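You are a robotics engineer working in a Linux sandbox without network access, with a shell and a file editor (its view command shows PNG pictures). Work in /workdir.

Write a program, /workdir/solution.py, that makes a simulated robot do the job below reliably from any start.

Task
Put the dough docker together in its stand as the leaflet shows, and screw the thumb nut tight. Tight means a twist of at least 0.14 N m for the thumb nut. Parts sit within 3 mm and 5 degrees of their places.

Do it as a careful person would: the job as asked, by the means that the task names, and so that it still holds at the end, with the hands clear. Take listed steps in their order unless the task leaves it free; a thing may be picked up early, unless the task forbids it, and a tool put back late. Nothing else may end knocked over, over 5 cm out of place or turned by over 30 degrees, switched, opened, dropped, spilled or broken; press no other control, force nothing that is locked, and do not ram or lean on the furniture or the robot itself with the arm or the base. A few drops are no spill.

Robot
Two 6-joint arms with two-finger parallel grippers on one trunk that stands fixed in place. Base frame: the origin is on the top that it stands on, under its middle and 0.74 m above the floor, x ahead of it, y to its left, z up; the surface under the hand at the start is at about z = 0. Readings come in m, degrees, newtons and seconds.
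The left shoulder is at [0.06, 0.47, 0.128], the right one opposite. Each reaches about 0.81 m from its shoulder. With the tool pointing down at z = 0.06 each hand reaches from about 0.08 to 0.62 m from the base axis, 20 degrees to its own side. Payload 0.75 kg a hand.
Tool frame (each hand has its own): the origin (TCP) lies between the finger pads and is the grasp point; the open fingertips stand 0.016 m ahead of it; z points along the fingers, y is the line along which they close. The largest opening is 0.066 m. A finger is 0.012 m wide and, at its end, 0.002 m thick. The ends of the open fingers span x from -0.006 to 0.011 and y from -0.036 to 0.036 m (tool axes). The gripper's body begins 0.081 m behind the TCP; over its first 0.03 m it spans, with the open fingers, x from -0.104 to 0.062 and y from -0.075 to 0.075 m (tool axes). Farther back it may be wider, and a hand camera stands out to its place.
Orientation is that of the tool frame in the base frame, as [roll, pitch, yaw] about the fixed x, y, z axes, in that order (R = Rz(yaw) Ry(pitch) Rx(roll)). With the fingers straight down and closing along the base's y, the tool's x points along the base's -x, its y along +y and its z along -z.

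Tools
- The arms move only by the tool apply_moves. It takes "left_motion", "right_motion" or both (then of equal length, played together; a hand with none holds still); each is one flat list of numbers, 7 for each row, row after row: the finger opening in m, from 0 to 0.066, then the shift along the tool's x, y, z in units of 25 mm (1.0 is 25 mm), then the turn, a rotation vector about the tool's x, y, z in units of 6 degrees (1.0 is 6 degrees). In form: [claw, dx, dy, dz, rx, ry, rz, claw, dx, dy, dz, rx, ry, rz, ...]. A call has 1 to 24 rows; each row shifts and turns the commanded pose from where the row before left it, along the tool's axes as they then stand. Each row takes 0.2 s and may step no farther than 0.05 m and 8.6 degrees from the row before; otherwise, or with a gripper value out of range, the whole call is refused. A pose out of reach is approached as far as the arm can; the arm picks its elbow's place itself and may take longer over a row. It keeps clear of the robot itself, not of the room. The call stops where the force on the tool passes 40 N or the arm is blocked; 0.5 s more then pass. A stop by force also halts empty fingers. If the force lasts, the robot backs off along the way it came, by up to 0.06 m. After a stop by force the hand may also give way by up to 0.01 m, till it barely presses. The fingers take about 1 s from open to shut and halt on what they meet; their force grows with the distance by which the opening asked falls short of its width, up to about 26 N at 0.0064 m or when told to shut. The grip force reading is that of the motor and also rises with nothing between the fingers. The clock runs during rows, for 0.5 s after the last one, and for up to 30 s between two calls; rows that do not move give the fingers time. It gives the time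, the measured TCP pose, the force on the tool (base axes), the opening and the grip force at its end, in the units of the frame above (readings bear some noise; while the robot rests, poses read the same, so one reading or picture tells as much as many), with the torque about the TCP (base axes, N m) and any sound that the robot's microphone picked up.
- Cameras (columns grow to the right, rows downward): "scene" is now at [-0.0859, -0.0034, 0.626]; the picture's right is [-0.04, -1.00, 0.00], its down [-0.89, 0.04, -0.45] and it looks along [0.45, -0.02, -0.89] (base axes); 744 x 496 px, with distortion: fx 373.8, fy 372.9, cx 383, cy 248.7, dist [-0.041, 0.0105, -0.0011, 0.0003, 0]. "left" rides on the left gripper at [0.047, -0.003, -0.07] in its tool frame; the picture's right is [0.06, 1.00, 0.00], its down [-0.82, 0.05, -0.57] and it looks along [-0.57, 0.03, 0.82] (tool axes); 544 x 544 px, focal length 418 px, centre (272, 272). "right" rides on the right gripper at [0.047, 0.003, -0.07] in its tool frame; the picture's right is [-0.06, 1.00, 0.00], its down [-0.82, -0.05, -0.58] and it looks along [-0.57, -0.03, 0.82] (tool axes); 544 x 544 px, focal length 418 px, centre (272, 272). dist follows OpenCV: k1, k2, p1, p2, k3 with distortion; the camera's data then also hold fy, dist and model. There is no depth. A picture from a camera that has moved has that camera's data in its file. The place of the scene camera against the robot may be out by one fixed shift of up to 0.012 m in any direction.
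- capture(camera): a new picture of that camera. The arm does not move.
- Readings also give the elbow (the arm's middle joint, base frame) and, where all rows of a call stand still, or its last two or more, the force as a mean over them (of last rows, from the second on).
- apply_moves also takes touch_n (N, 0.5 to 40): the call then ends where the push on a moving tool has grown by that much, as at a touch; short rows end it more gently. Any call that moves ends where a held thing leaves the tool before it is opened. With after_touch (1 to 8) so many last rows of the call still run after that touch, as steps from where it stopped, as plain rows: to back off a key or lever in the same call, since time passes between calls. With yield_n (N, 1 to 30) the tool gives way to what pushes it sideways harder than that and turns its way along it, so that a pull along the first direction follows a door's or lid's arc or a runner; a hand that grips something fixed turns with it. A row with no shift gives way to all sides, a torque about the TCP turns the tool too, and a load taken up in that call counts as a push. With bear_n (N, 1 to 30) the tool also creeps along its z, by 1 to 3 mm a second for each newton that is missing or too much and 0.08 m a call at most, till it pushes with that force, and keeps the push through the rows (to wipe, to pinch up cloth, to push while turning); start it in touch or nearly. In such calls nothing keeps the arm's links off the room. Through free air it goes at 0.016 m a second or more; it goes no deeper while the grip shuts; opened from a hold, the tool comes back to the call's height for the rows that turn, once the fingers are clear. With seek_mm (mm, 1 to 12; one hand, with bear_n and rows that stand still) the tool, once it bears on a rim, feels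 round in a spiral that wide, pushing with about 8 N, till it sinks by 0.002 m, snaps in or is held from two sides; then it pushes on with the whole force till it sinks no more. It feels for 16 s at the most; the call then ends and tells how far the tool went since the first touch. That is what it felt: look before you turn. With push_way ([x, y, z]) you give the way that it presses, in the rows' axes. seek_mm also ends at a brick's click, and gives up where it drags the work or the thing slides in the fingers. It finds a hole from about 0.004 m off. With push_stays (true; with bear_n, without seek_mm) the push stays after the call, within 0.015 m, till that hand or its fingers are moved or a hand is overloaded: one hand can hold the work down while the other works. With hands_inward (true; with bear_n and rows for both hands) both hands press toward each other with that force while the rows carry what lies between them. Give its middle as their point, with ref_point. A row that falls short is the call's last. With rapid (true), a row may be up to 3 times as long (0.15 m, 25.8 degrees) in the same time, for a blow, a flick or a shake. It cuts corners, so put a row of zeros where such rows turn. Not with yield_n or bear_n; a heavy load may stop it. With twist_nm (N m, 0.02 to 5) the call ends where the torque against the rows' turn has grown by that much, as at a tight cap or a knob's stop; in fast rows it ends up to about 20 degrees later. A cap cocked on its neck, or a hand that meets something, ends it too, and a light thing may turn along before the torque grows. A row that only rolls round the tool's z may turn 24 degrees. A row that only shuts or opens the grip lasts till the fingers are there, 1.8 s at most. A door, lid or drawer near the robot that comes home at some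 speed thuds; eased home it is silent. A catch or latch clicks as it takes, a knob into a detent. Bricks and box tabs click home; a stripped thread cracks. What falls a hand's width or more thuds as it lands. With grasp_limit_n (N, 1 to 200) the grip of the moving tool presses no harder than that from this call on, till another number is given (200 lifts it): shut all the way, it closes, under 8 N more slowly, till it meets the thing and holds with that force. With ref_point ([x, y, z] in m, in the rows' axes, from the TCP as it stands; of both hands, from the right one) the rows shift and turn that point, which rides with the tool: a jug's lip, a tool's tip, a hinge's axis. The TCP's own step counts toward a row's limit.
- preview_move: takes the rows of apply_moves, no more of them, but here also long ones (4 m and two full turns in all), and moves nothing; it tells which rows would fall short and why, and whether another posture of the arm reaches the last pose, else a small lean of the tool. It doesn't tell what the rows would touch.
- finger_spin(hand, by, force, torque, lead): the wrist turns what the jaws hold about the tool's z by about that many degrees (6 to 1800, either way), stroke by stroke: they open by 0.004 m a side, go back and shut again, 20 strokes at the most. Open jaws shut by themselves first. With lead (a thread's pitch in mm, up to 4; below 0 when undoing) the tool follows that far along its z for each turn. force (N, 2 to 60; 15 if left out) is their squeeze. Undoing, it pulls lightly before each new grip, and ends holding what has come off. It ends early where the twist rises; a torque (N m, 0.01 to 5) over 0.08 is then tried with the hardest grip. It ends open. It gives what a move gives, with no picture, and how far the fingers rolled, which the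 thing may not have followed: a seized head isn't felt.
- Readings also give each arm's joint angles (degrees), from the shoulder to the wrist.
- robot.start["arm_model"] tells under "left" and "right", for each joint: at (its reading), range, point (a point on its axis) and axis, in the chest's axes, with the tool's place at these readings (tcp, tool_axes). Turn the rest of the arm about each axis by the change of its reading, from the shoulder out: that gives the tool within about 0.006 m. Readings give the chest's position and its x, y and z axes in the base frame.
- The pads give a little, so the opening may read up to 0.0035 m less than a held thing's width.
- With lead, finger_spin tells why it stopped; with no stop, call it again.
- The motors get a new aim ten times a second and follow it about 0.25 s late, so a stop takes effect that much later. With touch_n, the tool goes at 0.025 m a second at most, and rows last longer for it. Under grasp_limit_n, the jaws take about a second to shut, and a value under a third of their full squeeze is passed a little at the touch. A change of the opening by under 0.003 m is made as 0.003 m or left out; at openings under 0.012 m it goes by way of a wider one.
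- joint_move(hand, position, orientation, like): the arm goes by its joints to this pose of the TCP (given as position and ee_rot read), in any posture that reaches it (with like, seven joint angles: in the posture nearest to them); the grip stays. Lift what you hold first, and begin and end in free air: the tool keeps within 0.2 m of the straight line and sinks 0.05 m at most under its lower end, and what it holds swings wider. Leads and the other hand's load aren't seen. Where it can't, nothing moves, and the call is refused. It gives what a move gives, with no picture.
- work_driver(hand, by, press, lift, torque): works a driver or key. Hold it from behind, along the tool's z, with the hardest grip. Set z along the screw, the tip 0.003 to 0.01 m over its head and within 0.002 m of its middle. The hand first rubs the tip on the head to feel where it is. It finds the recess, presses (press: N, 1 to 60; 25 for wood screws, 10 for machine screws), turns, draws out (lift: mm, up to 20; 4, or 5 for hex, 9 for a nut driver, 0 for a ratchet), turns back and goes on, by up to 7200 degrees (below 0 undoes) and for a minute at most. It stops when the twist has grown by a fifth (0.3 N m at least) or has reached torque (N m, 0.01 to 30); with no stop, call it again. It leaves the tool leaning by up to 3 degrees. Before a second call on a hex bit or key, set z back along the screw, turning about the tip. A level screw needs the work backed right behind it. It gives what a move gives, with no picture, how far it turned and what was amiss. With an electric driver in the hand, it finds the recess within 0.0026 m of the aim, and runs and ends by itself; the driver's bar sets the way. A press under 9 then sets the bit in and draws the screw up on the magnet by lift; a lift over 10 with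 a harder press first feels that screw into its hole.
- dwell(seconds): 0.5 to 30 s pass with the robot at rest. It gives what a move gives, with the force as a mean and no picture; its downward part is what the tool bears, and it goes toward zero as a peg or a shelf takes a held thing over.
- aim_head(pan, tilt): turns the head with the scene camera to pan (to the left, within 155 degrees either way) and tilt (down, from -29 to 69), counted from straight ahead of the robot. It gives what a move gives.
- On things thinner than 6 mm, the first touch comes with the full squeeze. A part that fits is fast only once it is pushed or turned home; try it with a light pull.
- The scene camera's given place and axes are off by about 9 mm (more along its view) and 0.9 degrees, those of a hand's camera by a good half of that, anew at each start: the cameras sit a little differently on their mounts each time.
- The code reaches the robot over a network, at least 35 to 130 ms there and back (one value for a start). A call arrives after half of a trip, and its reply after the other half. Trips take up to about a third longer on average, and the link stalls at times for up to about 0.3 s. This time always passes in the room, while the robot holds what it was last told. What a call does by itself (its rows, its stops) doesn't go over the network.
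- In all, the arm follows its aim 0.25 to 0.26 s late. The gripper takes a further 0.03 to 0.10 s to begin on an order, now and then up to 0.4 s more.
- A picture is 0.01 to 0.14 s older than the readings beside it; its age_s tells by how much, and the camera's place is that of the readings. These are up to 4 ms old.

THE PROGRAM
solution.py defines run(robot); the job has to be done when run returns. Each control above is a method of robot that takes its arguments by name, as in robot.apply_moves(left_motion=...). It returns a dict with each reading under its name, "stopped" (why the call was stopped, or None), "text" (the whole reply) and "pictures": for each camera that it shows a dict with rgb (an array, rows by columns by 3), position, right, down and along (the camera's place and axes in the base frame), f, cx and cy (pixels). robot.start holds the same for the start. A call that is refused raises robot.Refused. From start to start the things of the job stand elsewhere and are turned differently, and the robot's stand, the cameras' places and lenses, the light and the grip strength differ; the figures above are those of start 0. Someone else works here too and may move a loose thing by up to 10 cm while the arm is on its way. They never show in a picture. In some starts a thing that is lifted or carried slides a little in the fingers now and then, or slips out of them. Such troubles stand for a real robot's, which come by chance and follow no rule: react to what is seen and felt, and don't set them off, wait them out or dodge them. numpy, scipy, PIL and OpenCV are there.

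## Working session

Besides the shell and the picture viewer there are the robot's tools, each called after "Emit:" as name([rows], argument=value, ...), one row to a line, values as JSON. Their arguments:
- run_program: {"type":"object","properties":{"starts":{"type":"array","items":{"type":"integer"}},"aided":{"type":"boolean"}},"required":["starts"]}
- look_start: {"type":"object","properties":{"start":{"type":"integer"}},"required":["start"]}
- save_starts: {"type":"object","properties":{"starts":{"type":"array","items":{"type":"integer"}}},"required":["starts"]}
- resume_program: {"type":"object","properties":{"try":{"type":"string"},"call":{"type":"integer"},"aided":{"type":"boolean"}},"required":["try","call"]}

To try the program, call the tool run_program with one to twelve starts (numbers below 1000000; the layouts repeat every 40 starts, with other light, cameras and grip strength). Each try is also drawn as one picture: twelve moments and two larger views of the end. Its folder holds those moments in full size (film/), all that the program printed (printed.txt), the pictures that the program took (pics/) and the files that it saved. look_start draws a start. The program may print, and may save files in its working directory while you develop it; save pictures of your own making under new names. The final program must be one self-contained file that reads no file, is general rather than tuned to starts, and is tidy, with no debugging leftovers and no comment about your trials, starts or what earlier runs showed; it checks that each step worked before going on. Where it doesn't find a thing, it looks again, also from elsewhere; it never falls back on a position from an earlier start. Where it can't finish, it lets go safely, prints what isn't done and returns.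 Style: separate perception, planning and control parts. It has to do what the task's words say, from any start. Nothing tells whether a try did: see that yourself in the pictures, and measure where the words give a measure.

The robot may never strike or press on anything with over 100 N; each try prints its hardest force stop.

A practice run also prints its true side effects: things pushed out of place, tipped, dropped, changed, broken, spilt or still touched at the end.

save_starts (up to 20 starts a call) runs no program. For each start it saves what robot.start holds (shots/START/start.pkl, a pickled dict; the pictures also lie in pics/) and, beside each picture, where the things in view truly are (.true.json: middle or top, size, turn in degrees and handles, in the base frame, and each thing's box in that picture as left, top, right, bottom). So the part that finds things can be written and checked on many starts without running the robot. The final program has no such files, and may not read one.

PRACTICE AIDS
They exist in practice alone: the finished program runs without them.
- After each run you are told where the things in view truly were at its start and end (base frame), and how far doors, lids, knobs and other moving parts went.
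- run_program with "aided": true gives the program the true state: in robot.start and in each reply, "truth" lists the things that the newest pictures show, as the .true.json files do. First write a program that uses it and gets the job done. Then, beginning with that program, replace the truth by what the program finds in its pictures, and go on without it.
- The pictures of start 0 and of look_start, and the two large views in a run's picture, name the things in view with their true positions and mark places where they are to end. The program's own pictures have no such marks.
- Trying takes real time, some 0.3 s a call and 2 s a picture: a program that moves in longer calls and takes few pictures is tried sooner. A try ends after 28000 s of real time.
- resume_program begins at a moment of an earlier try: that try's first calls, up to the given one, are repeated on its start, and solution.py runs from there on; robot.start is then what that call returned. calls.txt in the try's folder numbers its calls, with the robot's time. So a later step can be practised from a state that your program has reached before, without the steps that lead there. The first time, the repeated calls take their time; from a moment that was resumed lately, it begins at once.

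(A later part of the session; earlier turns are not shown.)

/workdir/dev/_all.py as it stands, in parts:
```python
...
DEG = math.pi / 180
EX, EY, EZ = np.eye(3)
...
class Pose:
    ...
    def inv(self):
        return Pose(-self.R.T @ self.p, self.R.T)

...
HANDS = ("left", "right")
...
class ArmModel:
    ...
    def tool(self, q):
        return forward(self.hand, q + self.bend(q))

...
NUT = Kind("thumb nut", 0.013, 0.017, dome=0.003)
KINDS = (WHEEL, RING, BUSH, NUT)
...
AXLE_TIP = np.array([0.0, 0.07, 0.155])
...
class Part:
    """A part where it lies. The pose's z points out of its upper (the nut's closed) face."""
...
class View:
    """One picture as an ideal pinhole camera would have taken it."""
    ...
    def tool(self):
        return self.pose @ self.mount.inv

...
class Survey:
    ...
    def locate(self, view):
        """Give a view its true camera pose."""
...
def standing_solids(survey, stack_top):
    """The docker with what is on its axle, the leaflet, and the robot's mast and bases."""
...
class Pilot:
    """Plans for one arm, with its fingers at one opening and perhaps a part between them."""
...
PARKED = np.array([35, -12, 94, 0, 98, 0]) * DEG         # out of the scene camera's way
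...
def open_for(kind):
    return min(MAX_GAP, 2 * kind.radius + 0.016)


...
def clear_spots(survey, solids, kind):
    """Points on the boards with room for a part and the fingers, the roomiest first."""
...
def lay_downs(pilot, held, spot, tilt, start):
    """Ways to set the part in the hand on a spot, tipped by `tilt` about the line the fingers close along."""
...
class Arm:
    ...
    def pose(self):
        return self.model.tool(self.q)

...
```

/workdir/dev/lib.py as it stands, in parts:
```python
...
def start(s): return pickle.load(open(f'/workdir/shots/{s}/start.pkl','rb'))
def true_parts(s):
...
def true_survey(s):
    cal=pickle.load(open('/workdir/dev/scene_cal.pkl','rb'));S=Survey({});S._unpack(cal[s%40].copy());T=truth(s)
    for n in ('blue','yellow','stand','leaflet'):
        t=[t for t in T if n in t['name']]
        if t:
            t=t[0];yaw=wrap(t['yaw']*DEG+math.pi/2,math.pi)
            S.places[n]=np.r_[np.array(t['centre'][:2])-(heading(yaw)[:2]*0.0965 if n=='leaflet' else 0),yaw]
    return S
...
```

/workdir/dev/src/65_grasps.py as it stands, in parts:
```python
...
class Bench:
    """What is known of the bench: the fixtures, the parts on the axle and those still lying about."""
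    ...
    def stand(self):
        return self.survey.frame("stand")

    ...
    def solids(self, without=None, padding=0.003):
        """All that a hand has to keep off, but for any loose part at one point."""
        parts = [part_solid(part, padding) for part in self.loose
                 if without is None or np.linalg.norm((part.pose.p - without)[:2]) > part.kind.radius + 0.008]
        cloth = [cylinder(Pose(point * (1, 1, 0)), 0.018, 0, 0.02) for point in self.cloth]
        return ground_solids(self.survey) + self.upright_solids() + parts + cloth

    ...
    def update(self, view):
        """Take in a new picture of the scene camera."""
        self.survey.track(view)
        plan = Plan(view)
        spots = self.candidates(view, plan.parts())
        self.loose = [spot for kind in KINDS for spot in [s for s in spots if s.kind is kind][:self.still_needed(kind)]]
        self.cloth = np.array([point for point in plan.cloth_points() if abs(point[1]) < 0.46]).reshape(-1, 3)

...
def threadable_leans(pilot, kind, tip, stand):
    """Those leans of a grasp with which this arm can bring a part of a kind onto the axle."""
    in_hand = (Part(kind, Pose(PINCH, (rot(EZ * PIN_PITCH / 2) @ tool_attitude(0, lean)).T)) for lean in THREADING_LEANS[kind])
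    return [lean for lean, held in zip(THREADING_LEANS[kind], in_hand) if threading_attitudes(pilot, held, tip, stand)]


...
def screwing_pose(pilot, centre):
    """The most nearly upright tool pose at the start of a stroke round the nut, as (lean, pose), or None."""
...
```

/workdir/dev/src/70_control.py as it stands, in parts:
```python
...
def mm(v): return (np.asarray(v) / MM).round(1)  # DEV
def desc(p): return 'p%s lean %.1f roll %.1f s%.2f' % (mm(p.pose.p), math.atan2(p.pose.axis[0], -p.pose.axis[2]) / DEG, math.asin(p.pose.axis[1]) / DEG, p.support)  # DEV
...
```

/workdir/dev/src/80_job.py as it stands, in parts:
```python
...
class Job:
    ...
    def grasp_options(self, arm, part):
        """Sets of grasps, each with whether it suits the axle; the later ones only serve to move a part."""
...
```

```bash
cd /workdir/dev; cat src/55_poses.py src/60_planning.py
```

```text
# =============================================================================
# Perception: the exact pose of a part, and the axle's tip
# =============================================================================

def circle(count):
    return np.array([heading(angle) for angle in np.arange(count) * 2 * math.pi / count])


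RIM, BORE_RIM, PINS = circle(48), circle(20), circle(12)


def rims(kind, eye):
    """Each circular edge of a part: its points, their outward directions, and how many of its two faces the eye sees."""
    slopes = unit(np.diff(kind.profile, axis=0))
    for (radius, z), before, after in zip(kind.profile[1:], slopes, slopes[1:]):
        normals = [RIM * slope[1] - EZ * slope[0] for slope in (before, after)]
        outwards = unit(normals[0] + normals[1])
        points = RIM * radius + EZ * z - 0.0002 * outwards
        yield points, outwards, sum(np.sum(normal * (eye - points), axis=1) > 0 for normal in normals)


def silhouette(kind, eye):
    """Points on a part's outer outline and their anticlockwise tangents, all in its own frame."""
    if kind is WHEEL:
        across = unit(np.cross(PINS, eye))
        pieces = [(PINS * reach + side * girth * across, PINS - side * 0.14 * across, side * across) for side in (-1, 1)
                  for reach, girth in ((0.0185, 0.0025), (0.0212, 0.0021), (0.0238, 0.00175))]
        pieces.append((PINS * kind.radius, across, PINS))
    else:
        pieces = [(points[faces == 1], np.cross(EZ, RIM[faces == 1]), out[faces == 1]) for points, out, faces in rims(kind, eye)]
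        aside = np.hypot(eye[0], eye[1])
        for side in (-1, 1) if aside > 0.3 * abs(eye[2]) else ():
            out = np.tile(heading(math.atan2(eye[1], eye[0]) + side * math.acos(kind.hub / aside)), (3, 1))
            pieces.append((out * kind.hub + np.outer(np.linspace(*kind.profile[1:3, 1], 5)[1:4], EZ), np.tile(EZ, (3, 1)), out))
    points, tangents, outwards = (np.vstack(column) for column in zip(*pieces))
    tangents = tangents * np.sign(np.sum(tangents * np.cross(eye - points, outwards), axis=1))[:, None]
    if kind is WHEEL:
        sight = (eye - points) / abs(eye[2])
        over_hub = np.min([np.hypot(*(points + sight * z)[:, :2].T) for z in (-0.006, 0.006)], axis=0) < 0.016
        points, tangents = points[~over_hub], tangents[~over_hub]
    return points, tangents


def face_lines(kind, eye):
    """Points and tangents on the circles that show within a part's outline."""
    side = math.copysign(1, eye[2])
    edge, _, faces = list(rims(kind, eye))[int(side > 0)]
    points = edge[faces >= (1 if kind is WHEEL else 2)][::2]
    if abs(eye[2]) > 0.35 * np.linalg.norm(eye) and (kind is not NUT or side < 0):
        points = np.vstack([points, BORE_RIM * BORE_RADIUS + EZ * side * (kind.height / 2 - 0.001)])
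    return points, unit(np.cross(EZ, points))


class Sighting:
    """A view in which one part is looked for. `camera` is its pose in the frame that the part is sought in."""

    def __init__(self, view, kind, camera=None):
        self.view, self.kind, self.camera = view, kind, camera or view.pose
        self.signal = view.image if kind is NUT else standing_out(kind, view.image)
        self.faint = 1 + 0.012 * np.median(view.image[::8, ::8, 1])

    def edges(self, pose, reach):
        """Model points, the edges found for them, their normals, and how many points were in sight."""
        frame = self.camera.inv @ pose
        found, count = [], 0
        for outline, image in ((silhouette, self.signal), (face_lines, self.view.image)):
            points, tangents = outline(self.kind, frame.inv.p)
            px, normals = edge_normals(self.view, frame, points, tangents)
            keep = self.view.sees(px)
            edges, strength = find_edges(image, px[keep], normals[keep], reach)
            strong = strength > self.faint
            found.append((points[keep][strong], edges[strong], normals[keep][strong]))
            count += keep.sum()
        return *(np.vstack(column) for column in zip(*found)), count

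    def contradicts(self, pose):
        """Whether the nut shows a hole where this pose has its dome, or none where it has its hole."""
        frame = self.camera.inv @ pose
        facing = unit(frame.inv.p)[2]
        face = EZ * math.copysign(NUT.height / 2, facing)
        middle, around = (np.median(sample(self.view.image[..., 0], self.view.pixels(frame @ (face + RIM * radius))))
                          for radius in (0.0018, 0.007))
        return abs(facing) > 0.35 and (middle < 0.5 * around) != (facing < 0)

    def search(self, point, spread, poses):
        """For each trial attitude the best place across the line of sight, as (score, pose)."""
        depth = (self.camera.inv @ point)[2]
        scale = self.view.f / depth
        steps = np.arange(-spread, spread + 1e-4, 0.0011) * scale
        shifts = np.array(list(itertools.product(steps, steps)))
        blurred = cv2.GaussianBlur(self.signal, (0, 0), 0.0003 * scale)
        cap, results = 12 * self.faint, []
        for attitude in poses:
            frame = self.camera.inv @ Pose(point, attitude)
            px, normals = edge_normals(self.view, frame, *silhouette(self.kind, frame.inv.p))
            keep = self.view.sees(px)
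            inner, outer = (sample(blurred, (px + side * 0.0008 * scale * normals)[keep] + shifts[:, None]) for side in (-1, 1))
            step = np.linalg.norm(inner - outer, axis=2) if inner.ndim == 3 else inner - outer
            scores = np.clip(step, -cap, cap).sum(1) / (keep.sum() + 8) / cap
            shift = self.camera.R[:, :2] @ shifts[scores.argmax()] / scale
            results.append((scores.max(), Pose(point + shift, attitude)))
        return sorted(results, key=lambda result: -result[0])


def refine(sightings, pose, sigma, reaches=(6, 4, 2.5, 2)):
    """Fit a part's pose to the edges in some sightings, near a first guess with these standard errors.

    All sightings but the last may be shifted a little, so that the answer suits the hand where it now is.
    """
    x = np.zeros(6 + 2 * (len(sightings) - 1))
    sigma = np.r_[sigma, np.full(len(x) - 6, 0.001)]

    def placed(trial, k):
        shift = sightings[k].camera.R[:, :2] @ np.r_[trial[6:], 0, 0][2 * k:2 * k + 2]
        return pose.nudged(trial[:6]).shifted(shift)

    def residuals(trial):
        return np.concatenate([np.sum((s.view.pixels((s.camera.inv @ placed(trial, k)) @ points) - edges) * normals, 1)
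                               for k, (s, (points, edges, normals, _)) in enumerate(zip(sightings, matches))])

    for reach in reaches:
        matches = [s.edges(placed(x, k), reach) for k, s in enumerate(sightings)]
        for _ in range(2):
            x = least_squares_step(residuals, x, sigma / 3, scale=max(0.6, reach / 4))
    support = np.sum(np.exp(-residuals(x) ** 2 / 1.5)) / (sum(match[3] for match in matches) + 3)
    kind, pose = sightings[0].kind, pose.nudged(x[:6])
    return Part(kind, pose, support * (0.6 if kind is NUT and any(s.contradicts(pose) for s in sightings) else 1))


def trial_attitudes(kind):
    tilts = {WHEEL: (22, 40), NUT: (22, 40, 62, 90, 150)}.get(kind, (22, 40, 62, 90))
    axes = [np.eye(3)] + [rot(heading(turn * DEG) * tilt * DEG) for tilt in tilts for turn in range(0, 360, 30)]
    spins = np.arange(6) * PIN_PITCH / 6 if kind is WHEEL else (0,)
    return [axis @ rot(EZ * spin) for axis in axes for spin in spins]


LOOSE = np.r_[[20 * DEG] * 3, 0.008, 0.008, 0.003]
LYING_FLAT = np.r_[0.01 * DEG, 0.01 * DEG, 10 * DEG, 0.008, 0.008, 0.0003]


def measure_part(views, kind, point, floor):
    """The pose of a part that lies within some millimetres of a point; `floor` gives the height under a point."""
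    sightings = [Sighting(view, kind) for view in views]
    guesses = [pose for s in sightings for _, pose in s.search(point, 0.011, trial_attitudes(kind))[:4]]
    part = max((refine(sightings, pose, LOOSE) for pose in guesses), key=lambda fitted: fitted.support)
    turned = refine(sightings, part.pose @ TURNED_OVER, LOOSE)
    part = max(part, turned, key=lambda fitted: fitted.support if kind is NUT else fitted.pose.axis[2])
    point = np.r_[part.pose.p[:2], floor(part.pose.p) + kind.height / 2]
    level = sightings[-1].search(point, 0.006, trial_attitudes(kind)[:6 if kind is WHEEL else 1])[0][1]
    flat = refine(sightings, Pose(np.r_[level.p[:2], point[2]], level.R), LYING_FLAT)
    flat.free = part  # DEV
    return flat if part.tilt < FLAT or flat.support > 0.93 * part.support else part


def find_again(view, part):
    """A part's pose from one more view, close by. Its size in the picture also corrects its height."""
    tilt, height = (0.01 * DEG, 0.002) if part.tilt < FLAT else (2 * DEG, 0.001)
    return refine([Sighting(view, part.kind)], part.pose, np.r_[tilt, tilt, 5 * DEG, 0.004, 0.004, height], (10, 6, 4, 2.5, 2))


def find_held(view, before):
    """The part between the fingers, in the tool's frame, given how it lay there before."""
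    sightings = [Sighting(view, before.kind, view.mount)]
    sigma = np.r_[[5 * DEG] * 3, [0.002] * 3]
    guesses = before.pose, sightings[0].search(before.pose.p, 0.005, [before.pose.R])[0][1]
    return max((refine(sightings, pose, sigma, (10, 6, 4, 2.5, 2)) for pose in guesses), key=lambda part: part.support)


def fits_gap(kind, gap):
    """Whether the fingers' opening is that of a sound grip across a part."""
    return -0.004 < gap - 2 * kind.radius < 0.0015


def find_stacked(view, kind, seat):
    """The part that best fits a view near its seat on the axle."""
    sightings = [Sighting(view, kind)]
    sigma = np.r_[[(3 if kind is NUT else 1) * DEG] * 2, 6 * DEG, 0.002, 0.002, 0.002]
    guesses = seat, sightings[0].search(seat.p, 0.004, [seat.R])[0][1]
    return max((refine(sightings, pose, sigma) for pose in guesses), key=lambda part: part.support)


def find_tip(view, guess, spread):
    """The middle of the axle's flat end, an even disc with a rim, and how clearly it shows."""
    steps = np.arange(-spread, spread + 1e-4, 0.0003)
    centres = guess + np.array(list(itertools.product(steps, steps, [0])))

    def shades(radius):
        return sample(view.image, view.project(centres[:, None] + radius * RIM[::2]))

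    face = np.concatenate([shades(0.0005), shades(0.0014), shades(TIP_RADIUS - 0.0007)], axis=1)
    shade = face.mean(1, keepdims=True)
    unevenness = np.linalg.norm(face - shade, axis=2).mean(1)
    rim = np.sqrt(np.linalg.norm(shades(TIP_RADIUS + 0.0004) - shades(TIP_RADIUS - 0.0003), axis=2)).mean(1) ** 2
    clarity = rim / (unevenness + 3) * view.sees(view.project(centres))
    best, x = centres[clarity.argmax()], np.zeros(2)
    px, normals = edge_normals(view, view.pose.inv, best + TIP_RADIUS * RIM, np.cross(EZ, RIM))
    edges, strength = find_edges(view.image, px, normals, 1.5)
    keep = strength > 0.4 * np.median(strength)
    for _ in range(3):
        x = least_squares_step(lambda t: np.sum((view.project(best + np.r_[t, 0] + TIP_RADIUS * RIM) - edges) * normals, 1)[keep],
                               x, [0.0003] * 2, scale=0.6)
    return best + np.r_[x, 0], float(clarity.max())


# =============================================================================
# Planning: what is in the way, and routes round it
# =============================================================================

TRAVEL_MARGIN = 0.014
# Sections through a finger: z, the span in x, the span in y beyond half the opening, and a padding.
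FINGER_SECTIONS = np.array([[17, -1, 9, 0, 2, 0], [9, -4, 11, 1, 5, 0.3], [0, -7, 13, 2, 9, 1], [-11, -11, 15, 3, 14, 2],
                            [-24, -16, 20, 4, 19, 3.5], [-38, -21, 26, 5, 25, 5], [-52, -24, 28, 5, 29, 6],
                            [-66, -24, 28, 2, 32, 6]]) * MM
GRIPPER_BOXES = np.array([[[-21, -75, -104], [21, 75, -81]], [[-30, -30, -140], [25, 30, -104]],
                          [[-106, -21, -142], [-30, 21, -104]], [[40, -14, -92], [62, 14, -68]]]) * MM


def box_points(low, high, spacing):
    """Points on the faces of a box."""
    axes = [np.linspace(a, b, int(math.ceil((b - a) / spacing)) + 1) for a, b in zip(low, high)]
    points = np.array(list(itertools.product(*axes)))
    return points[np.any((points == low) | (points == high), axis=1)]


def spheres(points, radius):
    return np.c_[points, np.full(len(points), radius)]


GRIPPER_BODY = np.vstack([spheres(box_points(low, high, 0.019), 0.007) for low, high in GRIPPER_BOXES]
                         + [spheres(np.outer([-0.15, -0.18, -0.205], EZ), 0.052)])


def finger_spheres(gap):
    return np.array([(x, side * (gap / 2 + y), z, padding) for z, x0, x1, y0, y1, padding in FINGER_SECTIONS
                     for x in (x0, (x0 + x1) / 2, x1) for y in (y0, y1) for side in (-1, 1)])


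def part_spheres(part):
    """Spheres along a part's outer rim."""
    radius = part.kind.height / 2
    rim = np.array([heading(a) for a in np.arange(12) * PIN_PITCH]) * (part.kind.radius - 0.8 * radius)
    return spheres(part.pose @ rim, radius)


def box(frame, low, high):
    """A solid, as its pose, its half sizes and the radius by which its upright edges are rounded off."""
    return frame @ Pose(np.add(low, high) / 2), np.subtract(high, low) / 2, 0.0


def cylinder(frame, radius, bottom, top):
    return frame @ Pose(EZ * (bottom + top) / 2), EZ * (top - bottom) / 2, radius


def part_solid(part, padding=0.0):
    half = part.kind.height / 2 + padding
    return cylinder(part.pose, part.kind.radius + padding, -half, half)


def ground_solids(survey):
    slabs = [box(survey.frame(name), (-x / 2, -y / 2, -0.02), (x / 2, y / 2, z)) for name, (x, y, z) in SLABS.items()]
    return slabs + [box(Pose(), (-2, -2, -1), (2, 2, 0))]


def axle_solids(survey, mounted):
    """The axle and the parts on it."""
    foot = survey.frame("stand") @ Pose(AXLE_TIP * (1, 1, 0))
    tops = SHOULDER_HEIGHT + np.cumsum([kind.height for kind in mounted])
    stack = [cylinder(foot, kind.radius, 0, top) for kind, top in zip(mounted, tops)]
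    return stack[-3:] + [cylinder(foot, AXLE_RADIUS, 0, AXLE_TIP[2])]


def standing_solids(survey):
    """The stand with the docker's frame, the leaflet, and the robot's mast and bases."""
    stand = survey.frame("stand")
    sheet = survey.frame("leaflet") @ Pose(R=rot(EY * math.atan2(LEAFLET_RUN, LEAFLET_HEIGHT)))
    solids = [box(stand, low, high) for low, high in STAND_BOXES]
    solids += [box(sheet, (0, -LEAFLET_WIDTH / 2, 0), (0.1, LEAFLET_WIDTH / 2, math.hypot(LEAFLET_RUN, LEAFLET_HEIGHT))),
               cylinder(Pose(), 0.046, 0, 0.08), cylinder(Pose(), 0.032, 0, 0.6)]
    for foot in (Pose(SHOULDER * (1, 1, 0)), Pose(SHOULDER * (1, -1, 0))):
        solids += [cylinder(foot, 0.1, 0, 0.012), cylinder(foot, 0.062, 0, 0.17)]
    return solids


class Obstacles:
    def __init__(self, solids):
        self.R = np.array([pose.R for pose, _, _ in solids])
        self.p = np.array([pose.p for pose, _, _ in solids])
        self.half = np.array([half for _, half, _ in solids])
        self.rounding = np.array([rounding for _, _, rounding in solids])

    def distances(self, points):
        """The distance of each point from the nearest solid, below zero inside one."""
        x, y, z = np.moveaxis(np.abs((points - self.p[:, None]) @ self.R) - self.half[:, None], 2, 0)

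        def joined(a, b):
            return np.hypot(np.maximum(a, 0), np.maximum(b, 0)) + np.minimum(np.maximum(a, b), 0)

        return joined(joined(x, y) - self.rounding[:, None], z).min(axis=0)

    def clearance(self, balls):
        return np.min(self.distances(balls[:, :3]) - balls[:, 3])


def poses_between(start, end):
    turn = rotvec(end.R @ start.R.T)
    steps = int(max(np.linalg.norm(end.p - start.p) / 0.008, np.linalg.norm(turn) / (4 * DEG))) + 1
    return [start.nudged(np.r_[turn, end.p - start.p] * (k + 1) / steps) for k in range(steps)]


class Pilot:
    """Plans for one arm, with its fingers at one opening and perhaps a part between them."""

    def __init__(self, model, solids, gap, held=None):
        self.model, self.obstacles, self.gap = model, Obstacles(solids), gap
        self.balls = np.vstack([finger_spheres(gap), GRIPPER_BODY] + ([part_spheres(held)] if held else []))

    def clearance(self, q):
        _, joints, tool = chain(self.model.hand, q + self.model.bend(q))
        forearm = spheres(np.linspace(joints[2], joints[3], 8), 0.045)
        return self.obstacles.clearance(np.vstack([np.c_[tool @ self.balls[:, :3], self.balls[:, 3]], forearm]))

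    def posture(self, pose, margin, leeway=0.0):
        """Motor angles for a pose that is in reach and has that much room, else None."""
        q = self.model.motors(pose, leeway)
        return q if q is not None and self.clearance(q) >= margin else None

    def line(self, start, end, margin):
        """Motor angles along a straight line between two poses, or None."""
        path = []
        for pose in poses_between(start, end):
            path.append(self.posture(pose, margin, JOINT_LEEWAY))
            if path[-1] is None:
                return None
        return path

    def way_out(self, pose, least=0.03, margin=0.0):
        """A pose in free air that a straight line joins to a tight one, or None."""
        for length in (least, least + 0.025, least + 0.06):
            for direction in (unit(EZ - pose.axis), EZ, -pose.axis):
                free = pose.shifted(length * direction)
                if self.posture(free, TRAVEL_MARGIN) is not None and self.line(pose, free, margin):
                    return free
        return None

    def is_free(self, a, b, margin):
        """Whether the straight way between two postures keeps its margin all along."""
        sweep = np.abs(b - a) @ (0.55, 0.55, 0.45, 0.23, 0.23, 0.12) + 1e-9
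        share = 0.0
        while share < 1:
            room = self.clearance(a + share * (b - a)) - margin
            if room < 0:
                return False
            share += (room + 0.006) / sweep
        return True

    def route(self, start, goal):
        """Postures that lead from one posture to another through free air, or None."""
        margin = min(TRAVEL_MARGIN, self.clearance(start), self.clearance(goal)) - 0.002

        def raised(q):
            poses = (self.model.tool(q).shifted((-back, 0, up)) for up, back in ((0.05, 0), (0.1, 0), (0.17, 0), (0.1, 0.06)))
            postures = (self.posture(pose, TRAVEL_MARGIN) for pose in poses)
            return [[]] + [[p] for p in postures if p is not None and self.is_free(q, p, margin)]

        if self.is_free(start, goal, margin):
            return [goal]
        openings = itertools.product(raised(start), raised(goal))
        routes = [first + middle + last + [goal] for first, last in openings
                  for middle in ([], [np.r_[CROSSING[:5], start[5]]], [np.r_[CROSSING[:5], goal[5]]])]
        for route in sorted(routes, key=lambda r: sum(travel_cost(a, b) for a, b in zip([start] + r, r))):
            if all(self.is_free(a, b, margin) for a, b in zip([start] + route, route)):
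                return route
        return None


CROSSING = np.array([55, -12, 92, 0, 100, 0]) * DEG      # high above the arm's own board
PARKED = np.array([35, -12, 94, 0, 98, 0]) * DEG         # out of the scene camera's way


def travel_cost(a, b):
    return np.linalg.norm((b - a) * (1, 1, 1, 0.6, 0.6, 0.4))


def joint_room(q):
    """How far the nearest joint is from its limit."""
    return min(np.min(q - JOINT_LOW), np.min(JOINT_HIGH - q))


def facing(model, attitude, point, distance):
    """The tool pose from which its camera has a point at that distance, above the fingertips."""
    return Pose(point - attitude @ (model.mount @ (distance * unit((0, -0.25, 1)))), attitude)


def viewpoints(pilot, point, start, distance, earlier=()):
    """Postures with a clear sight of a point, from above and unlike some earlier lines of sight."""
    options = []
    for turn, lean, stretch in itertools.product(range(0, 360, 20), (-10, 5, 20, 32, 44), (1, 1.25, 1.6)):
        pose = facing(pilot.model, tool_attitude(turn * DEG, lean * DEG), point, distance * stretch)
        q, sight = pilot.model.motors(pose), pose @ pilot.model.mount.p - point
        if q is not None:
            likeness = max((max(0.0, 38 * DEG - angle_between(sight, other)) for other in earlier), default=0.0)
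            options.append((awkwardness(q, start) + angle_between(sight, EZ) + 4 * likeness + stretch, q, sight))
    for _, q, sight in sorted(options, key=lambda option: option[0]):
        line = point + np.linspace(0.035, np.linalg.norm(sight), 12)[:, None] * unit(sight)
        if pilot.clearance(q) > TRAVEL_MARGIN + 0.006 and pilot.obstacles.distances(line).min() > 0.012:
            yield q


def survey_postures(pilot, targets, start, count):
    """Widely differing postures from which the camera sees some of the targets."""
    poses = (facing(pilot.model, tool_attitude(turn * DEG, lean * DEG), target, distance)
             for target in targets for turn in range(0, 360, 40) for lean in (5, 25, 45) for distance in (0.2, 0.28))
    options = [q for q in (pilot.posture(pose, 0.04) for pose in poses) if q is not None and joint_room(q) > 2 * DEG]
    spread = np.array(options) * (1.5, 1.5, 1.5, 1, 1, 0.4)
    chosen = [int(np.argmin(np.linalg.norm(spread - spread.mean(0), axis=1)))]
    while len(chosen) < count:
        chosen.append(int(np.argmax(np.linalg.norm(spread[:, None] - spread[chosen], axis=2).min(1))))
    return sorted((options[k] for k in chosen), key=lambda q: q[5] * (1 if start[5] < 0 else -1))
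```

```bash
cd /workdir/dev; cat lib.py build.py exp/common.py mont.py
```

```text
import glob,pickle,json,sys,time
sys.path.insert(0,'/workdir/dev')
_src=''.join(open(f).read() for f in sorted(glob.glob('/workdir/dev/src/*.py')))
open('/workdir/dev/_all.py','w').write(_src)
from _all import *
import _all
from mont import mont
np.set_printoptions(precision=4,suppress=True,linewidth=170)
def bgr(v,g=1.0): return (255*(np.clip(v.image[:,:,::-1],0,255)/255)**g).astype(np.uint8).copy()
def dots(im,px,c=(0,255,0),k=1):
    for p in np.asarray(px).reshape(-1,2):
        if abs(p).max()<5000: cv2.circle(im,(int(((p[0]+0.5)*k-0.5)*16),int(((p[1]+0.5)*k-0.5)*16)),14,c,-1,cv2.LINE_AA,4)
def truth(s): return json.load(open(f'/workdir/shots/{s%40}/pics/000_scene.true.json'))['things']
def start(s): return pickle.load(open(f'/workdir/shots/{s}/start.pkl','rb'))
def true_parts(s):
    T=truth(s);out=[]
    S=true_survey(s)
    for t in T:
        k=[k for k in KINDS if k.name==t['name']]
        if not k: continue
        c=np.array(t['centre']);R=rot(EZ*t['yaw']*DEG)
        if t['tilt']>3:
            best=None
            for n in ('blue','yellow'):
                F=S.frame(n);l=F.inv@c;h=np.array(SLABS[n][:2])/2
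                d=np.abs(l[:2])-h;i=np.argmax(d)
                if best is None or d[i]<best[0]: best=(d[i],F.R[:,i]*np.sign(l[i]))
            R=rot(np.cross(EZ,best[1])*t['tilt']*DEG)@R
        out.append(Part(k[0],Pose(c,R)))
    return out
def true_survey(s):
    cal=pickle.load(open('/workdir/dev/scene_cal.pkl','rb'));S=Survey({});S._unpack(cal[s%40].copy());T=truth(s)
    for n in ('blue','yellow','stand','leaflet'):
        t=[t for t in T if n in t['name']]
        if t:
            t=t[0];yaw=wrap(t['yaw']*DEG+math.pi/2,math.pi)
            S.places[n]=np.r_[np.array(t['centre'][:2])-(heading(yaw)[:2]*0.0965 if n=='leaflet' else 0),yaw]
    return S
def load(run):
    D=pickle.load(open(f'/workdir/runs/{run}/log.pkl','rb'));S=Survey({});S._unpack(D['cal'].copy());D['S']=S
    def view(i):
        c,p,g,t,tr=D['pics'][i];p=dict(p);p['rgb']=cv2.imdecode(p['rgb'],1);return S.locate(View(c,p,g))
    D['view']=view;D['s']=int(run.split('start')[1]);return D
def runs(n): return sorted((r.split('/')[-1] for r in glob.glob(f'/workdir/runs/{n:03d}_start*')),key=lambda r:int(r.split('start')[1]))
def draw_part(v,part,camera=None,r=60,k=2,text=''):
    fr=(camera or v.pose).inv@part.pose;c=v.pixels(fr.p)
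    im=cv2.resize(cv2.getRectSubPix(bgr(v),(2*r,2*r),tuple(map(float,c))),None,fx=k,fy=k,interpolation=cv2.INTER_CUBIC)
    for o,col in ((silhouette,(0,255,0)),(face_lines,(255,0,255))):
        px=v.pixels(fr@o(part.kind,fr.inv.p)[0]);dots(im,px[v.sees(px)]-c+r-0.5,col,k)
    cv2.putText(im,text,(2,12),0,0.42,(0,0,0),3);cv2.putText(im,text,(2,12),0,0.42,(255,255,255),1)
    return im
import glob,sys
src=''.join(open(f).read() for f in sorted(glob.glob('/workdir/dev/src/*.py')))
if sys.argv[1]=='final':
    src=''.join(l for l in src.splitlines(True) if not l.rstrip().endswith('# DEV')).rstrip()+'\n'
else:
    src+='\n'+open('/workdir/dev/exp/common.py').read()+'\n'+open(f'/workdir/dev/exp/{sys.argv[1]}.py').read()
compile(src,'solution.py','exec')
open('/workdir/solution.py','w').write(src);print(len(src.splitlines()),'lines')
import pickle, time, os, traceback
np.set_printoptions(precision=4,suppress=True,linewidth=170)
def dump(**extra):
    small=[(c,{k:(cv2.imencode('.png',v)[1] if k=='rgb' else v) for k,v in p.items()},g,t,tr) for c,p,g,t,tr in PICS]
    cal=[r['x'] for r in REC if r['tag']=='cal']
    pickle.dump(dict(log=LOG,pics=small,rec=REC,cal=cal[-1] if cal else None,**extra),open('log.pkl','wb'))
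_run=run
def run(robot):
    try: _run(robot)
    except Exception: say('CRASH',traceback.format_exc());print('CRASH')
    say('END cpu %.0f'%time.process_time());dump()
import sys,cv2,numpy as np
def mont(files,out,cols=3,scale=1.0,label=True):
    ims=[]
    for f in files:
        im=cv2.imread(f) if isinstance(f,str) else f
        if label and isinstance(f,str): cv2.putText(im,f.split('/')[-1][:-4],(5,20),0,0.6,(0,255,0),2)
        ims.append(im)
    H=max(i.shape[0] for i in ims);W=max(i.shape[1] for i in ims)
    rows=(len(ims)+cols-1)//cols
    M=np.zeros((H*rows,W*cols,3),np.uint8)
    for k,i in enumerate(ims): M[k//cols*H:k//cols*H+i.shape[0],k%cols*W:k%cols*W+i.shape[1]]=i
    if scale!=1: M=cv2.resize(M,None,fx=scale,fy=scale,interpolation=cv2.INTER_AREA if scale<1 else cv2.INTER_CUBIC)
    cv2.imwrite(out,M)
if __name__=='__main__':
    mont(sys.argv[3:],'/workdir/view/a.png',int(sys.argv[1]),float(sys.argv[2]))
```

```bash
cd /workdir/dev; cat > t11.py <<'E'
from lib import *
import _all
_all.say=lambda *a:print(*a)
for s in map(int,sys.argv[1:]):
    S=true_survey(s);B=Bench(S);P=true_parts(s)
    v=S.locate(View('scene',start(s)['pictures']['scene']))
    t=time.time();B.update(v);print(s,'update %.1f'%(time.time()-t),len(B.loose),len(B.cloth))
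    B.loose=P
    tip=B.stand@AXLE_TIP
    for hand in HANDS:
        t=time.time();r=screwing_pose(Pilot(S.arms[hand],standing_solids(S),open_for(NUT)),tip+EZ*0.006);print(hand,'screw',r and r[0]/DEG,'%.1f'%(time.time()-t))
        for k in KINDS:
            t=time.time();l=threadable_leans(Pilot(S.arms[hand],standing_solids(S),2*k.radius),k,tip,B.stand);print('  ',k.name,np.round(np.array(l)/DEG),'%.1f'%(time.time()-t))
    class A: pass
    J=Job(None);J.bench=B
    for p in P:
        a=A();a.hand='left' if p.pose.p[1]>0.03 else 'right';a.model=S.arms[a.hand];a.q=PARKED
        t=time.time();res=None
        for i,(ok,pil,opts) in enumerate(J.grasp_options(a,p)):
            res=next(opts,None)
            if res: break
        held=Part(p.kind,res.tool.inv@p.pose) if res else None
        t1=time.time()-t;t=time.time()
        ld=None
        if res:
            sp=clear_spots(B,a.model,p.kind,p.pose.p*(1,1,0))[:24:3]
            ld=next(lay_downs(Pilot(a.model,B.solids(p.pose.p),2*p.kind.radius+0.005),held,sp,PARKED),None)
        print(p.kind.name,mm(p.pose.p),'tilt %.0f'%(p.tilt/DEG),a.hand,i,res and desc(held),'%.1f'%t1,'| lay',ld and (mm(ld.tool@held.pose.p),round(Part(p.kind,ld.tool@held.pose).tilt/DEG)),'%.1f'%(time.time()-t))
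E
python3 t11.py 1 2 2>&1 | cut -c1-200
```

```text
1 update 0.7 12 11
left screw 0.0 0.0
   pin wheel [15.  9. 21.  3.] 0.0
   spacer ring [24. 30. 18. 36. 41.] 0.1
   end bush [24. 30. 18. 36. 41.] 0.1
   thumb nut [24. 30. 18. 36. 41.] 0.1
right screw 8.25 0.1
   pin wheel [15.  9. 21.] 0.0
   spacer ring [24. 30. 18. 36. 41.] 0.1
   end bush [24. 30. 18. 36. 41.] 0.1
   thumb nut [24. 30. 18. 36. 41.] 0.1
end bush [  96. -175.   13.] tilt 0 right 0 p[ 2.7  0.  14.3] lean 24.0 roll 0.0 s0.00 0.1 | lay (array([ 156.8, -215.3,   13.5]), 0) 0.0
pin wheel [  2. 264.  14.] tilt 0 left 2 p[ 3.2  0.  13. ] lean 33.0 roll 0.0 s0.00 0.1 | lay (array([ 32.8, 199.3,  15.1]), 0) 0.0
spacer ring [ 186. -296.   13.] tilt 0 right 0 p[ 2.7  0.  14.3] lean 24.0 roll 0.0 s0.00 0.1 | lay (array([ 202., -304.,   14.]), 0) 0.0
pin wheel [ 83. 272.  14.] tilt 0 left 0 p[ 3.5  0.  12.5] lean 15.0 roll 0.0 s0.00 0.1 | lay (array([ 83.3, 301. ,  15. ]), 0) 0.0
spacer ring [  51. -302.   13.] tilt 0 right 0 p[ 2.7  0.  14.3] lean 24.0 roll 0.0 s0.00 0.1 | lay (array([ 160.2, -230.3,   14. ]), 0) 0.0
pin wheel [117. 193.  14.] tilt 0 left 0 p[ 3.5  0.  12.5] lean 15.0 roll 0.0 s0.00 0.1 | lay (array([117. , 199.3,  15. ]), 0) 0.0
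spacer ring [  51. -183.   13.] tilt 0 right 0 p[ 2.4  0.  14.4] lean 30.0 roll 0.0 s0.00 0.1 | lay (array([ 159.4, -211.5,   14. ]), 0) 0.0
pin wheel [162. 287.  14.] tilt 0 left 0 p[ 3.5  0.  12.5] lean 15.0 roll 0.0 s0.00 0.1 | lay (array([167.5, 280.7,  15. ]), 0) 0.0
spacer ring [  50. -225.   13.] tilt 0 right 0 p[ 2.7  0.  14.3] lean 24.0 roll 0.0 s0.00 0.1 | lay (array([ 159.4, -211.5,   14. ]), 0) 0.0
pin wheel [201. 205.  14.] tilt 0 left 0 p[ 3.5  0.  12.5] lean 15.0 roll 0.0 s0.00 0.1 | lay (array([201.2, 199.3,  15. ]), 0) 0.0
end bush [ -10. -265.   13.] tilt 0 right 0 p[ 2.   0.  14.3] lean 41.0 roll 0.0 s0.00 0.1 | lay (array([ 156.8, -215.3,   16.4]), 0) 0.0
thumb nut [ 145. -283.   17.] tilt 0 right 0 p[ 3.5 -0.  12.5] lean 24.0 roll 0.0 s0.00 0.1 | lay (array([ 141.4, -267.9,   17.5]), 0) 0.0
2 update 0.8 12 13
left screw 0.0 0.0
   pin wheel [15.  9. 21.  3.] 0.1
   spacer ring [24. 30. 18. 36. 41.] 0.1
   end bush [24. 30. 18. 36. 41.] 0.1
   thumb nut [24. 30. 18. 36. 41.] 0.1
right screw 8.25 0.1
   pin wheel [15.  9. 21.] 0.0
   spacer ring [24. 30. 18. 36. 41.] 0.1
   end bush [24. 30. 18. 36. 41.] 0.1
   thumb nut [24. 30. 18. 36. 41.] 0.1
end bush [ 214. -292.   13.] tilt 0 right 0 p[ 2.7  0.  14.3] lean 24.0 roll 0.0 s0.00 0.1 | lay (array([ 218. , -291. ,   13.5]), 0) 0.0
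pin wheel [ 23. 208.  14.] tilt 0 left 2 p[ 3.2  0.  13. ] lean 33.0 roll 0.0 s0.00 0.1 | lay (array([116.6, 239.4,  15.1]), 0) 0.0
spacer ring [  14. -327.   10.] tilt 90 right 2 p[ 3.6 -1.5 15.4] lean 89.0 roll 0.0 s0.00 0.2 | lay (array([ 126.4, -296.5,   20.7]), 150) 0.1
pin wheel [ 72. 287.  14.] tilt 0 left 0 p[ 3.5  0.  12.5] lean 15.0 roll 0.0 s0.00 0.1 | lay (array([ 82.8, 300.4,  15. ]), 0) 0.0
spacer ring [ 107. -159.   10.] tilt 35 right 1 p[ 2.1  0.  14.2] lean 41.0 roll -0.0 s0.00 0.2 | lay (array([ 223.5, -183.5,   14.3]), 0) 0.0
pin wheel [122. 165.  14.] tilt 0 left 0 p[ 3.5  0.  12.5] lean 15.0 roll 0.0 s0.00 0.1 | lay (array([133.4, 219.1,  15. ]), 0) 0.0
spacer ring [  50. -242.   13.] tilt 0 right 0 p[ 2.7  0.  14.3] lean 24.0 roll 0.0 s0.00 0.1 | lay (array([ 223.5, -183.5,   14. ]), 0) 0.0
pin wheel [162. 287.  14.] tilt 0 left 0 p[ 3.5  0.  12.5] lean 15.0 roll 0.0 s0.00 0.1 | lay (array([167. , 280.2,  15. ]), 0) 0.0
spacer ring [ 101. -314.   13.] tilt 0 right 0 p[ 2.7  0.  14.3] lean 24.0 roll 0.0 s0.00 0.1 | lay (array([ 107. , -296.5,   14. ]), 0) 0.0
pin wheel [205. 193.  14.] tilt 0 left 0 p[ 3.5  0.  12.5] lean 15.0 roll 0.0 s0.00 0.1 | lay (array([200.8, 198.9,  15. ]), 0) 0.0
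end bush [ 145. -265.   13.] tilt 0 right 0 p[ 2.7  0.  14.3] lean 24.0 roll 0.0 s0.00 0.1 | lay (array([ 144. , -257. ,   13.5]), 0) 0.0
thumb nut [ 179. -211.   17.] tilt 0 right 0 p[ 3.5  0.  12.5] lean 24.0 roll 0.0 s0.00 0.1 | lay (array([ 183. , -204. ,   17.5]), 0) 0.0
```

Emit:
run_program(starts=[1,9,2,3], aided=true)

```text
start 1: the program ran to its end; ended at 1023 s after 784 calls; force stops 0; side effects: none; picture: runs/018_start1/film.png
truly, at the start (base frame, m): end bush middle [0.096, -0.175, 0.013], turned 79.0 degrees; pin wheel middle [0.002, 0.264, 0.014], turned 75.0 degrees; spacer ring middle [0.186, -0.296, 0.013], turned 94.0 degrees; pin wheel middle [0.083, 0.272, 0.014], turned -21.0 degrees; spacer ring middle [0.051, -0.302, 0.013], turned 172.0 degrees; pin wheel middle [0.117, 0.193, 0.014], turned -90.0 degrees; spacer ring middle [0.051, -0.183, 0.013], turned 143.0 degrees; pin wheel middle [0.162, 0.287, 0.014], turned -90.0 degrees; spacer ring middle [0.05, -0.225, 0.013], turned 66.0 degrees; pin wheel middle [0.201, 0.205, 0.014], turned 83.0 degrees; end bush middle [-0.01, -0.265, 0.013], turned -68.0 degrees; thumb nut middle [0.145, -0.283, 0.017], turned 0.0 degrees; dough docker leaflet middle [0.388, -0.065, 0.133], turned -94.0 degrees; docker handle middle [0.167, -0.024, 0.084], turned -90.0 degrees; docker stand middle [0.167, -0.01, 0.045], turned -90.0 degrees; blue wheel board middle [0.117, 0.24, 0.004], turned -90.0 degrees
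truly, at the end (base frame, m): end bush middle [0.168, 0.059, 0.03], turned 56.0 degrees; pin wheel middle [0.167, 0.059, 0.128], turned -112.0 degrees; pin wheel middle [0.167, 0.059, 0.106], turned 61.0 degrees; pin wheel middle [0.167, 0.059, 0.084], turned 2.0 degrees; pin wheel middle [0.167, 0.059, 0.063], turned 99.0 degrees; pin wheel middle [0.167, 0.059, 0.041], turned 4.0 degrees; end bush middle [0.167, 0.059, 0.139], turned -129.0 degrees; thumb nut middle [0.167, 0.06, 0.154], turned -115.0 degrees; dough docker leaflet middle [0.388, -0.065, 0.133], turned -94.0 degrees; yellow parts board middle [0.11, -0.238, 0.004], turned -88.0 degrees; napkin middle [0.312, -0.521, 0.016], its own corners [[0.353, -0.553, 0.001], [0.301, -0.612, 0.016], [0.208, -0.491, 0.001], [0.41, -0.395, 0.001]], 34% lying open; blue wheel board middle [0.117, 0.24, 0.004], turned -90.0 degrees; docker handle middle [0.167, -0.025, 0.084], turned -90.0 degrees; docker stand middle [0.167, -0.01, 0.045], turned -90.0 degrees
The docker is put together; the nut was tightened with 0.24 N m.

start 9: the program ran to its end; ended at 971 s after 756 calls; force stops 0; side effects: none; picture: runs/018_start9/film.png
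truly, at the start (base frame, m): end bush middle [0.088, -0.174, 0.013], turned 57.0 degrees; pin wheel middle [0.033, 0.237, 0.014], turned -39.0 degrees; spacer ring middle [0.287, -0.238, 0.013], turned 76.0 degrees; pin wheel middle [0.137, 0.294, 0.014], turned 156.0 degrees; spacer ring middle [0.179, -0.302, 0.013], turned -7.0 degrees; pin wheel middle [0.169, 0.208, 0.014], turned 83.0 degrees; spacer ring middle [0.189, -0.16, 0.013], turned 29.0 degrees; pin wheel middle [0.212, 0.287, 0.014], turned -90.0 degrees; spacer ring middle [0.132, -0.248, 0.013], turned -75.0 degrees; pin wheel middle [0.255, 0.193, 0.014], turned -90.0 degrees; end bush middle [0.085, -0.286, 0.013], turned -151.0 degrees; thumb nut middle [0.232, -0.27, 0.017], turned -74.0 degrees; docker handle middle [0.217, -0.024, 0.084], turned -90.0 degrees; dough docker leaflet middle [0.432, -0.01, 0.133], turned -95.0 degrees; docker stand middle [0.217, -0.01, 0.045], turned -90.0 degrees; blue wheel board middle [0.167, 0.24, 0.004], turned -90.0 degrees
truly, at the end (base frame, m): end bush middle [0.217, 0.06, 0.03], turned -35.0 degrees; pin wheel middle [0.217, 0.06, 0.128], turned -4.0 degrees; pin wheel middle [0.217, 0.06, 0.106], turned -62.0 degrees; pin wheel middle [0.217, 0.06, 0.084], turned -9.0 degrees; pin wheel middle [0.217, 0.06, 0.063], turned 173.0 degrees; pin wheel middle [0.217, 0.06, 0.041], turned 171.0 degrees; end bush middle [0.217, 0.06, 0.139], turned 92.0 degrees; thumb nut middle [0.217, 0.06, 0.154], turned -4.0 degrees; blue wheel board middle [0.167, 0.24, 0.004], turned -90.0 degrees; yellow parts board middle [0.157, -0.232, 0.004], turned -84.0 degrees; napkin middle [0.362, -0.521, 0.016], its own corners [[0.403, -0.553, 0.001], [0.351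, -0.612, 0.016], [0.258, -0.491, 0.001], [0.46, -0.395, 0.001]], 34% lying open; docker handle middle [0.217, -0.025, 0.084], turned -90.0 degrees; dough docker leaflet middle [0.432, -0.01, 0.133], turned -95.0 degrees; docker stand middle [0.217, -0.01, 0.045], turned -90.0 degrees
The docker is put together; the nut was tightened with 0.25 N m.

start 2: the program ran to its end; ended at 1119 s after 881 calls; force stops 0; side effects: none; picture: runs/018_start2/film.png
truly, at the start (base frame, m): end bush middle [0.214, -0.292, 0.013], turned 121.0 degrees; pin wheel middle [0.023, 0.208, 0.014], turned -147.0 degrees; spacer ring middle [0.014, -0.327, 0.01], turned 2.0 degrees; pin wheel middle [0.072, 0.287, 0.014], turned -90.0 degrees; spacer ring middle [0.107, -0.159, 0.01], turned 20.0 degrees; pin wheel middle [0.122, 0.165, 0.014], turned 171.0 degrees; spacer ring middle [0.05, -0.242, 0.013], turned -118.0 degrees; pin wheel middle [0.162, 0.287, 0.014], turned -90.0 degrees; spacer ring middle [0.101, -0.314, 0.013], turned -22.0 degrees; pin wheel middle [0.205, 0.193, 0.014], turned -90.0 degrees; end bush middle [0.145, -0.265, 0.013], turned -16.0 degrees; thumb nut middle [0.179, -0.211, 0.017], turned -15.0 degrees; dough docker leaflet middle [0.387, 0.092, 0.133], turned -89.0 degrees; docker handle middle [0.167, -0.025, 0.084], turned -90.0 degrees; docker stand middle [0.167, -0.01, 0.045], turned -90.0 degrees; yellow parts board middle [0.107, -0.24, 0.004], turned -90.0 degrees
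truly, at the end (base frame, m): end bush middle [0.166, 0.071, 0.041], turned -47.0 degrees; pin wheel middle [0.188, 0.065, 0.136], turned -9.0 degrees; pin wheel middle [0.183, 0.066, 0.115], turned -39.0 degrees; pin wheel middle [0.178, 0.068, 0.093], turned -79.0 degrees; pin wheel middle [0.173, 0.069, 0.072], turned 90.0 degrees; pin wheel middle [0.168, 0.07, 0.051], turned -153.0 degrees; end bush middle [0.19, 0.064, 0.146], turned -154.0 degrees; thumb nut middle [0.193, 0.064, 0.161], turned -91.0 degrees; dough docker leaflet middle [0.387, 0.092, 0.133], turned -89.0 degrees; blue wheel board middle [0.117, 0.24, 0.004], turned -90.0 degrees; yellow parts board middle [0.11, -0.237, 0.004], turned -92.0 degrees; napkin middle [0.312, -0.521, 0.016], its own corners [[0.352, -0.553, 0.001], [0.3, -0.612, 0.016], [0.208, -0.491, 0.001], [0.41, -0.395, 0.001]], 34% lying open; docker handle middle [0.171, -0.017, 0.089], turned -94.0 degrees; docker stand middle [0.167, -0.01, 0.045], turned -90.0 degrees
spacer ring: the fingers did not get round the spacer ring; trying again.
The docker is put together; the nut was tightened with 0.24 N m.

start 3: the program ran to its end; ended at 1146 s after 891 calls; force stops 0; side effects: none; picture: runs/018_start3/film.png
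truly, at the start (base frame, m): end bush middle [0.187, -0.264, 0.013], turned 92.0 degrees; pin wheel middle [0.057, 0.223, 0.014], turned -84.0 degrees; spacer ring middle [0.215, -0.32, 0.011], turned 37.0 degrees; pin wheel middle [0.279, 0.188, 0.014], turned 96.0 degrees; spacer ring middle [0.03, -0.217, 0.013], turned -132.0 degrees; pin wheel middle [0.145, 0.216, 0.014], turned -90.0 degrees; spacer ring middle [0.097, -0.235, 0.013], turned 154.0 degrees; pin wheel middle [0.212, 0.287, 0.014], turned -90.0 degrees; spacer ring middle [0.263, -0.278, 0.013], turned -19.0 degrees; pin wheel middle [0.024, 0.302, 0.011], turned -131.0 degrees; end bush middle [0.015, -0.157, 0.009], turned 44.0 degrees; thumb nut middle [0.011, -0.31, 0.013], turned 79.0 degrees; dough docker leaflet middle [0.434, 0.01, 0.133], turned -87.0 degrees; docker handle middle [0.217, -0.025, 0.084], turned -90.0 degrees; yellow parts board middle [0.157, -0.24, 0.004], turned -90.0 degrees; docker stand middle [0.217, -0.01, 0.045], turned -90.0 degrees
truly, at the end (base frame, m): end bush middle [0.218, 0.06, 0.03], turned -128.0 degrees; pin wheel middle [0.218, 0.06, 0.128], turned -33.0 degrees; pin wheel middle [0.218, 0.06, 0.041], turned -20.0 degrees; pin wheel middle [0.218, 0.06, 0.084], turned 59.0 degrees; pin wheel middle [0.218, 0.06, 0.063], turned 178.0 degrees; pin wheel middle [0.218, 0.06, 0.106], turned 54.0 degrees; end bush middle [0.218, 0.06, 0.139], turned -33.0 degrees; thumb nut middle [0.217, 0.06, 0.154], turned -80.0 degrees; blue wheel board middle [0.166, 0.24, 0.004], turned -90.0 degrees; yellow parts board middle [0.157, -0.24, 0.004], turned -90.0 degrees; napkin middle [0.362, -0.521, 0.016], its own corners [[0.402, -0.553, 0.001], [0.35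, -0.612, 0.016], [0.258, -0.491, 0.001], [0.46, -0.395, 0.001]], 34% lying open; docker handle middle [0.217, -0.025, 0.084], turned -90.0 degrees; dough docker leaflet middle [0.434, 0.01, 0.133], turned -87.0 degrees; docker stand middle [0.217, -0.01, 0.045], turned -90.0 degrees
end bush: the end bush is no longer where it was; trying again.
pin wheel: the left arm was stopped: stopped in row 1 (left hand): the held thing left the tool; the commanded pose is now the measured one; trying again.
The docker is put together; the nut was tightened with 0.24 N m.
```

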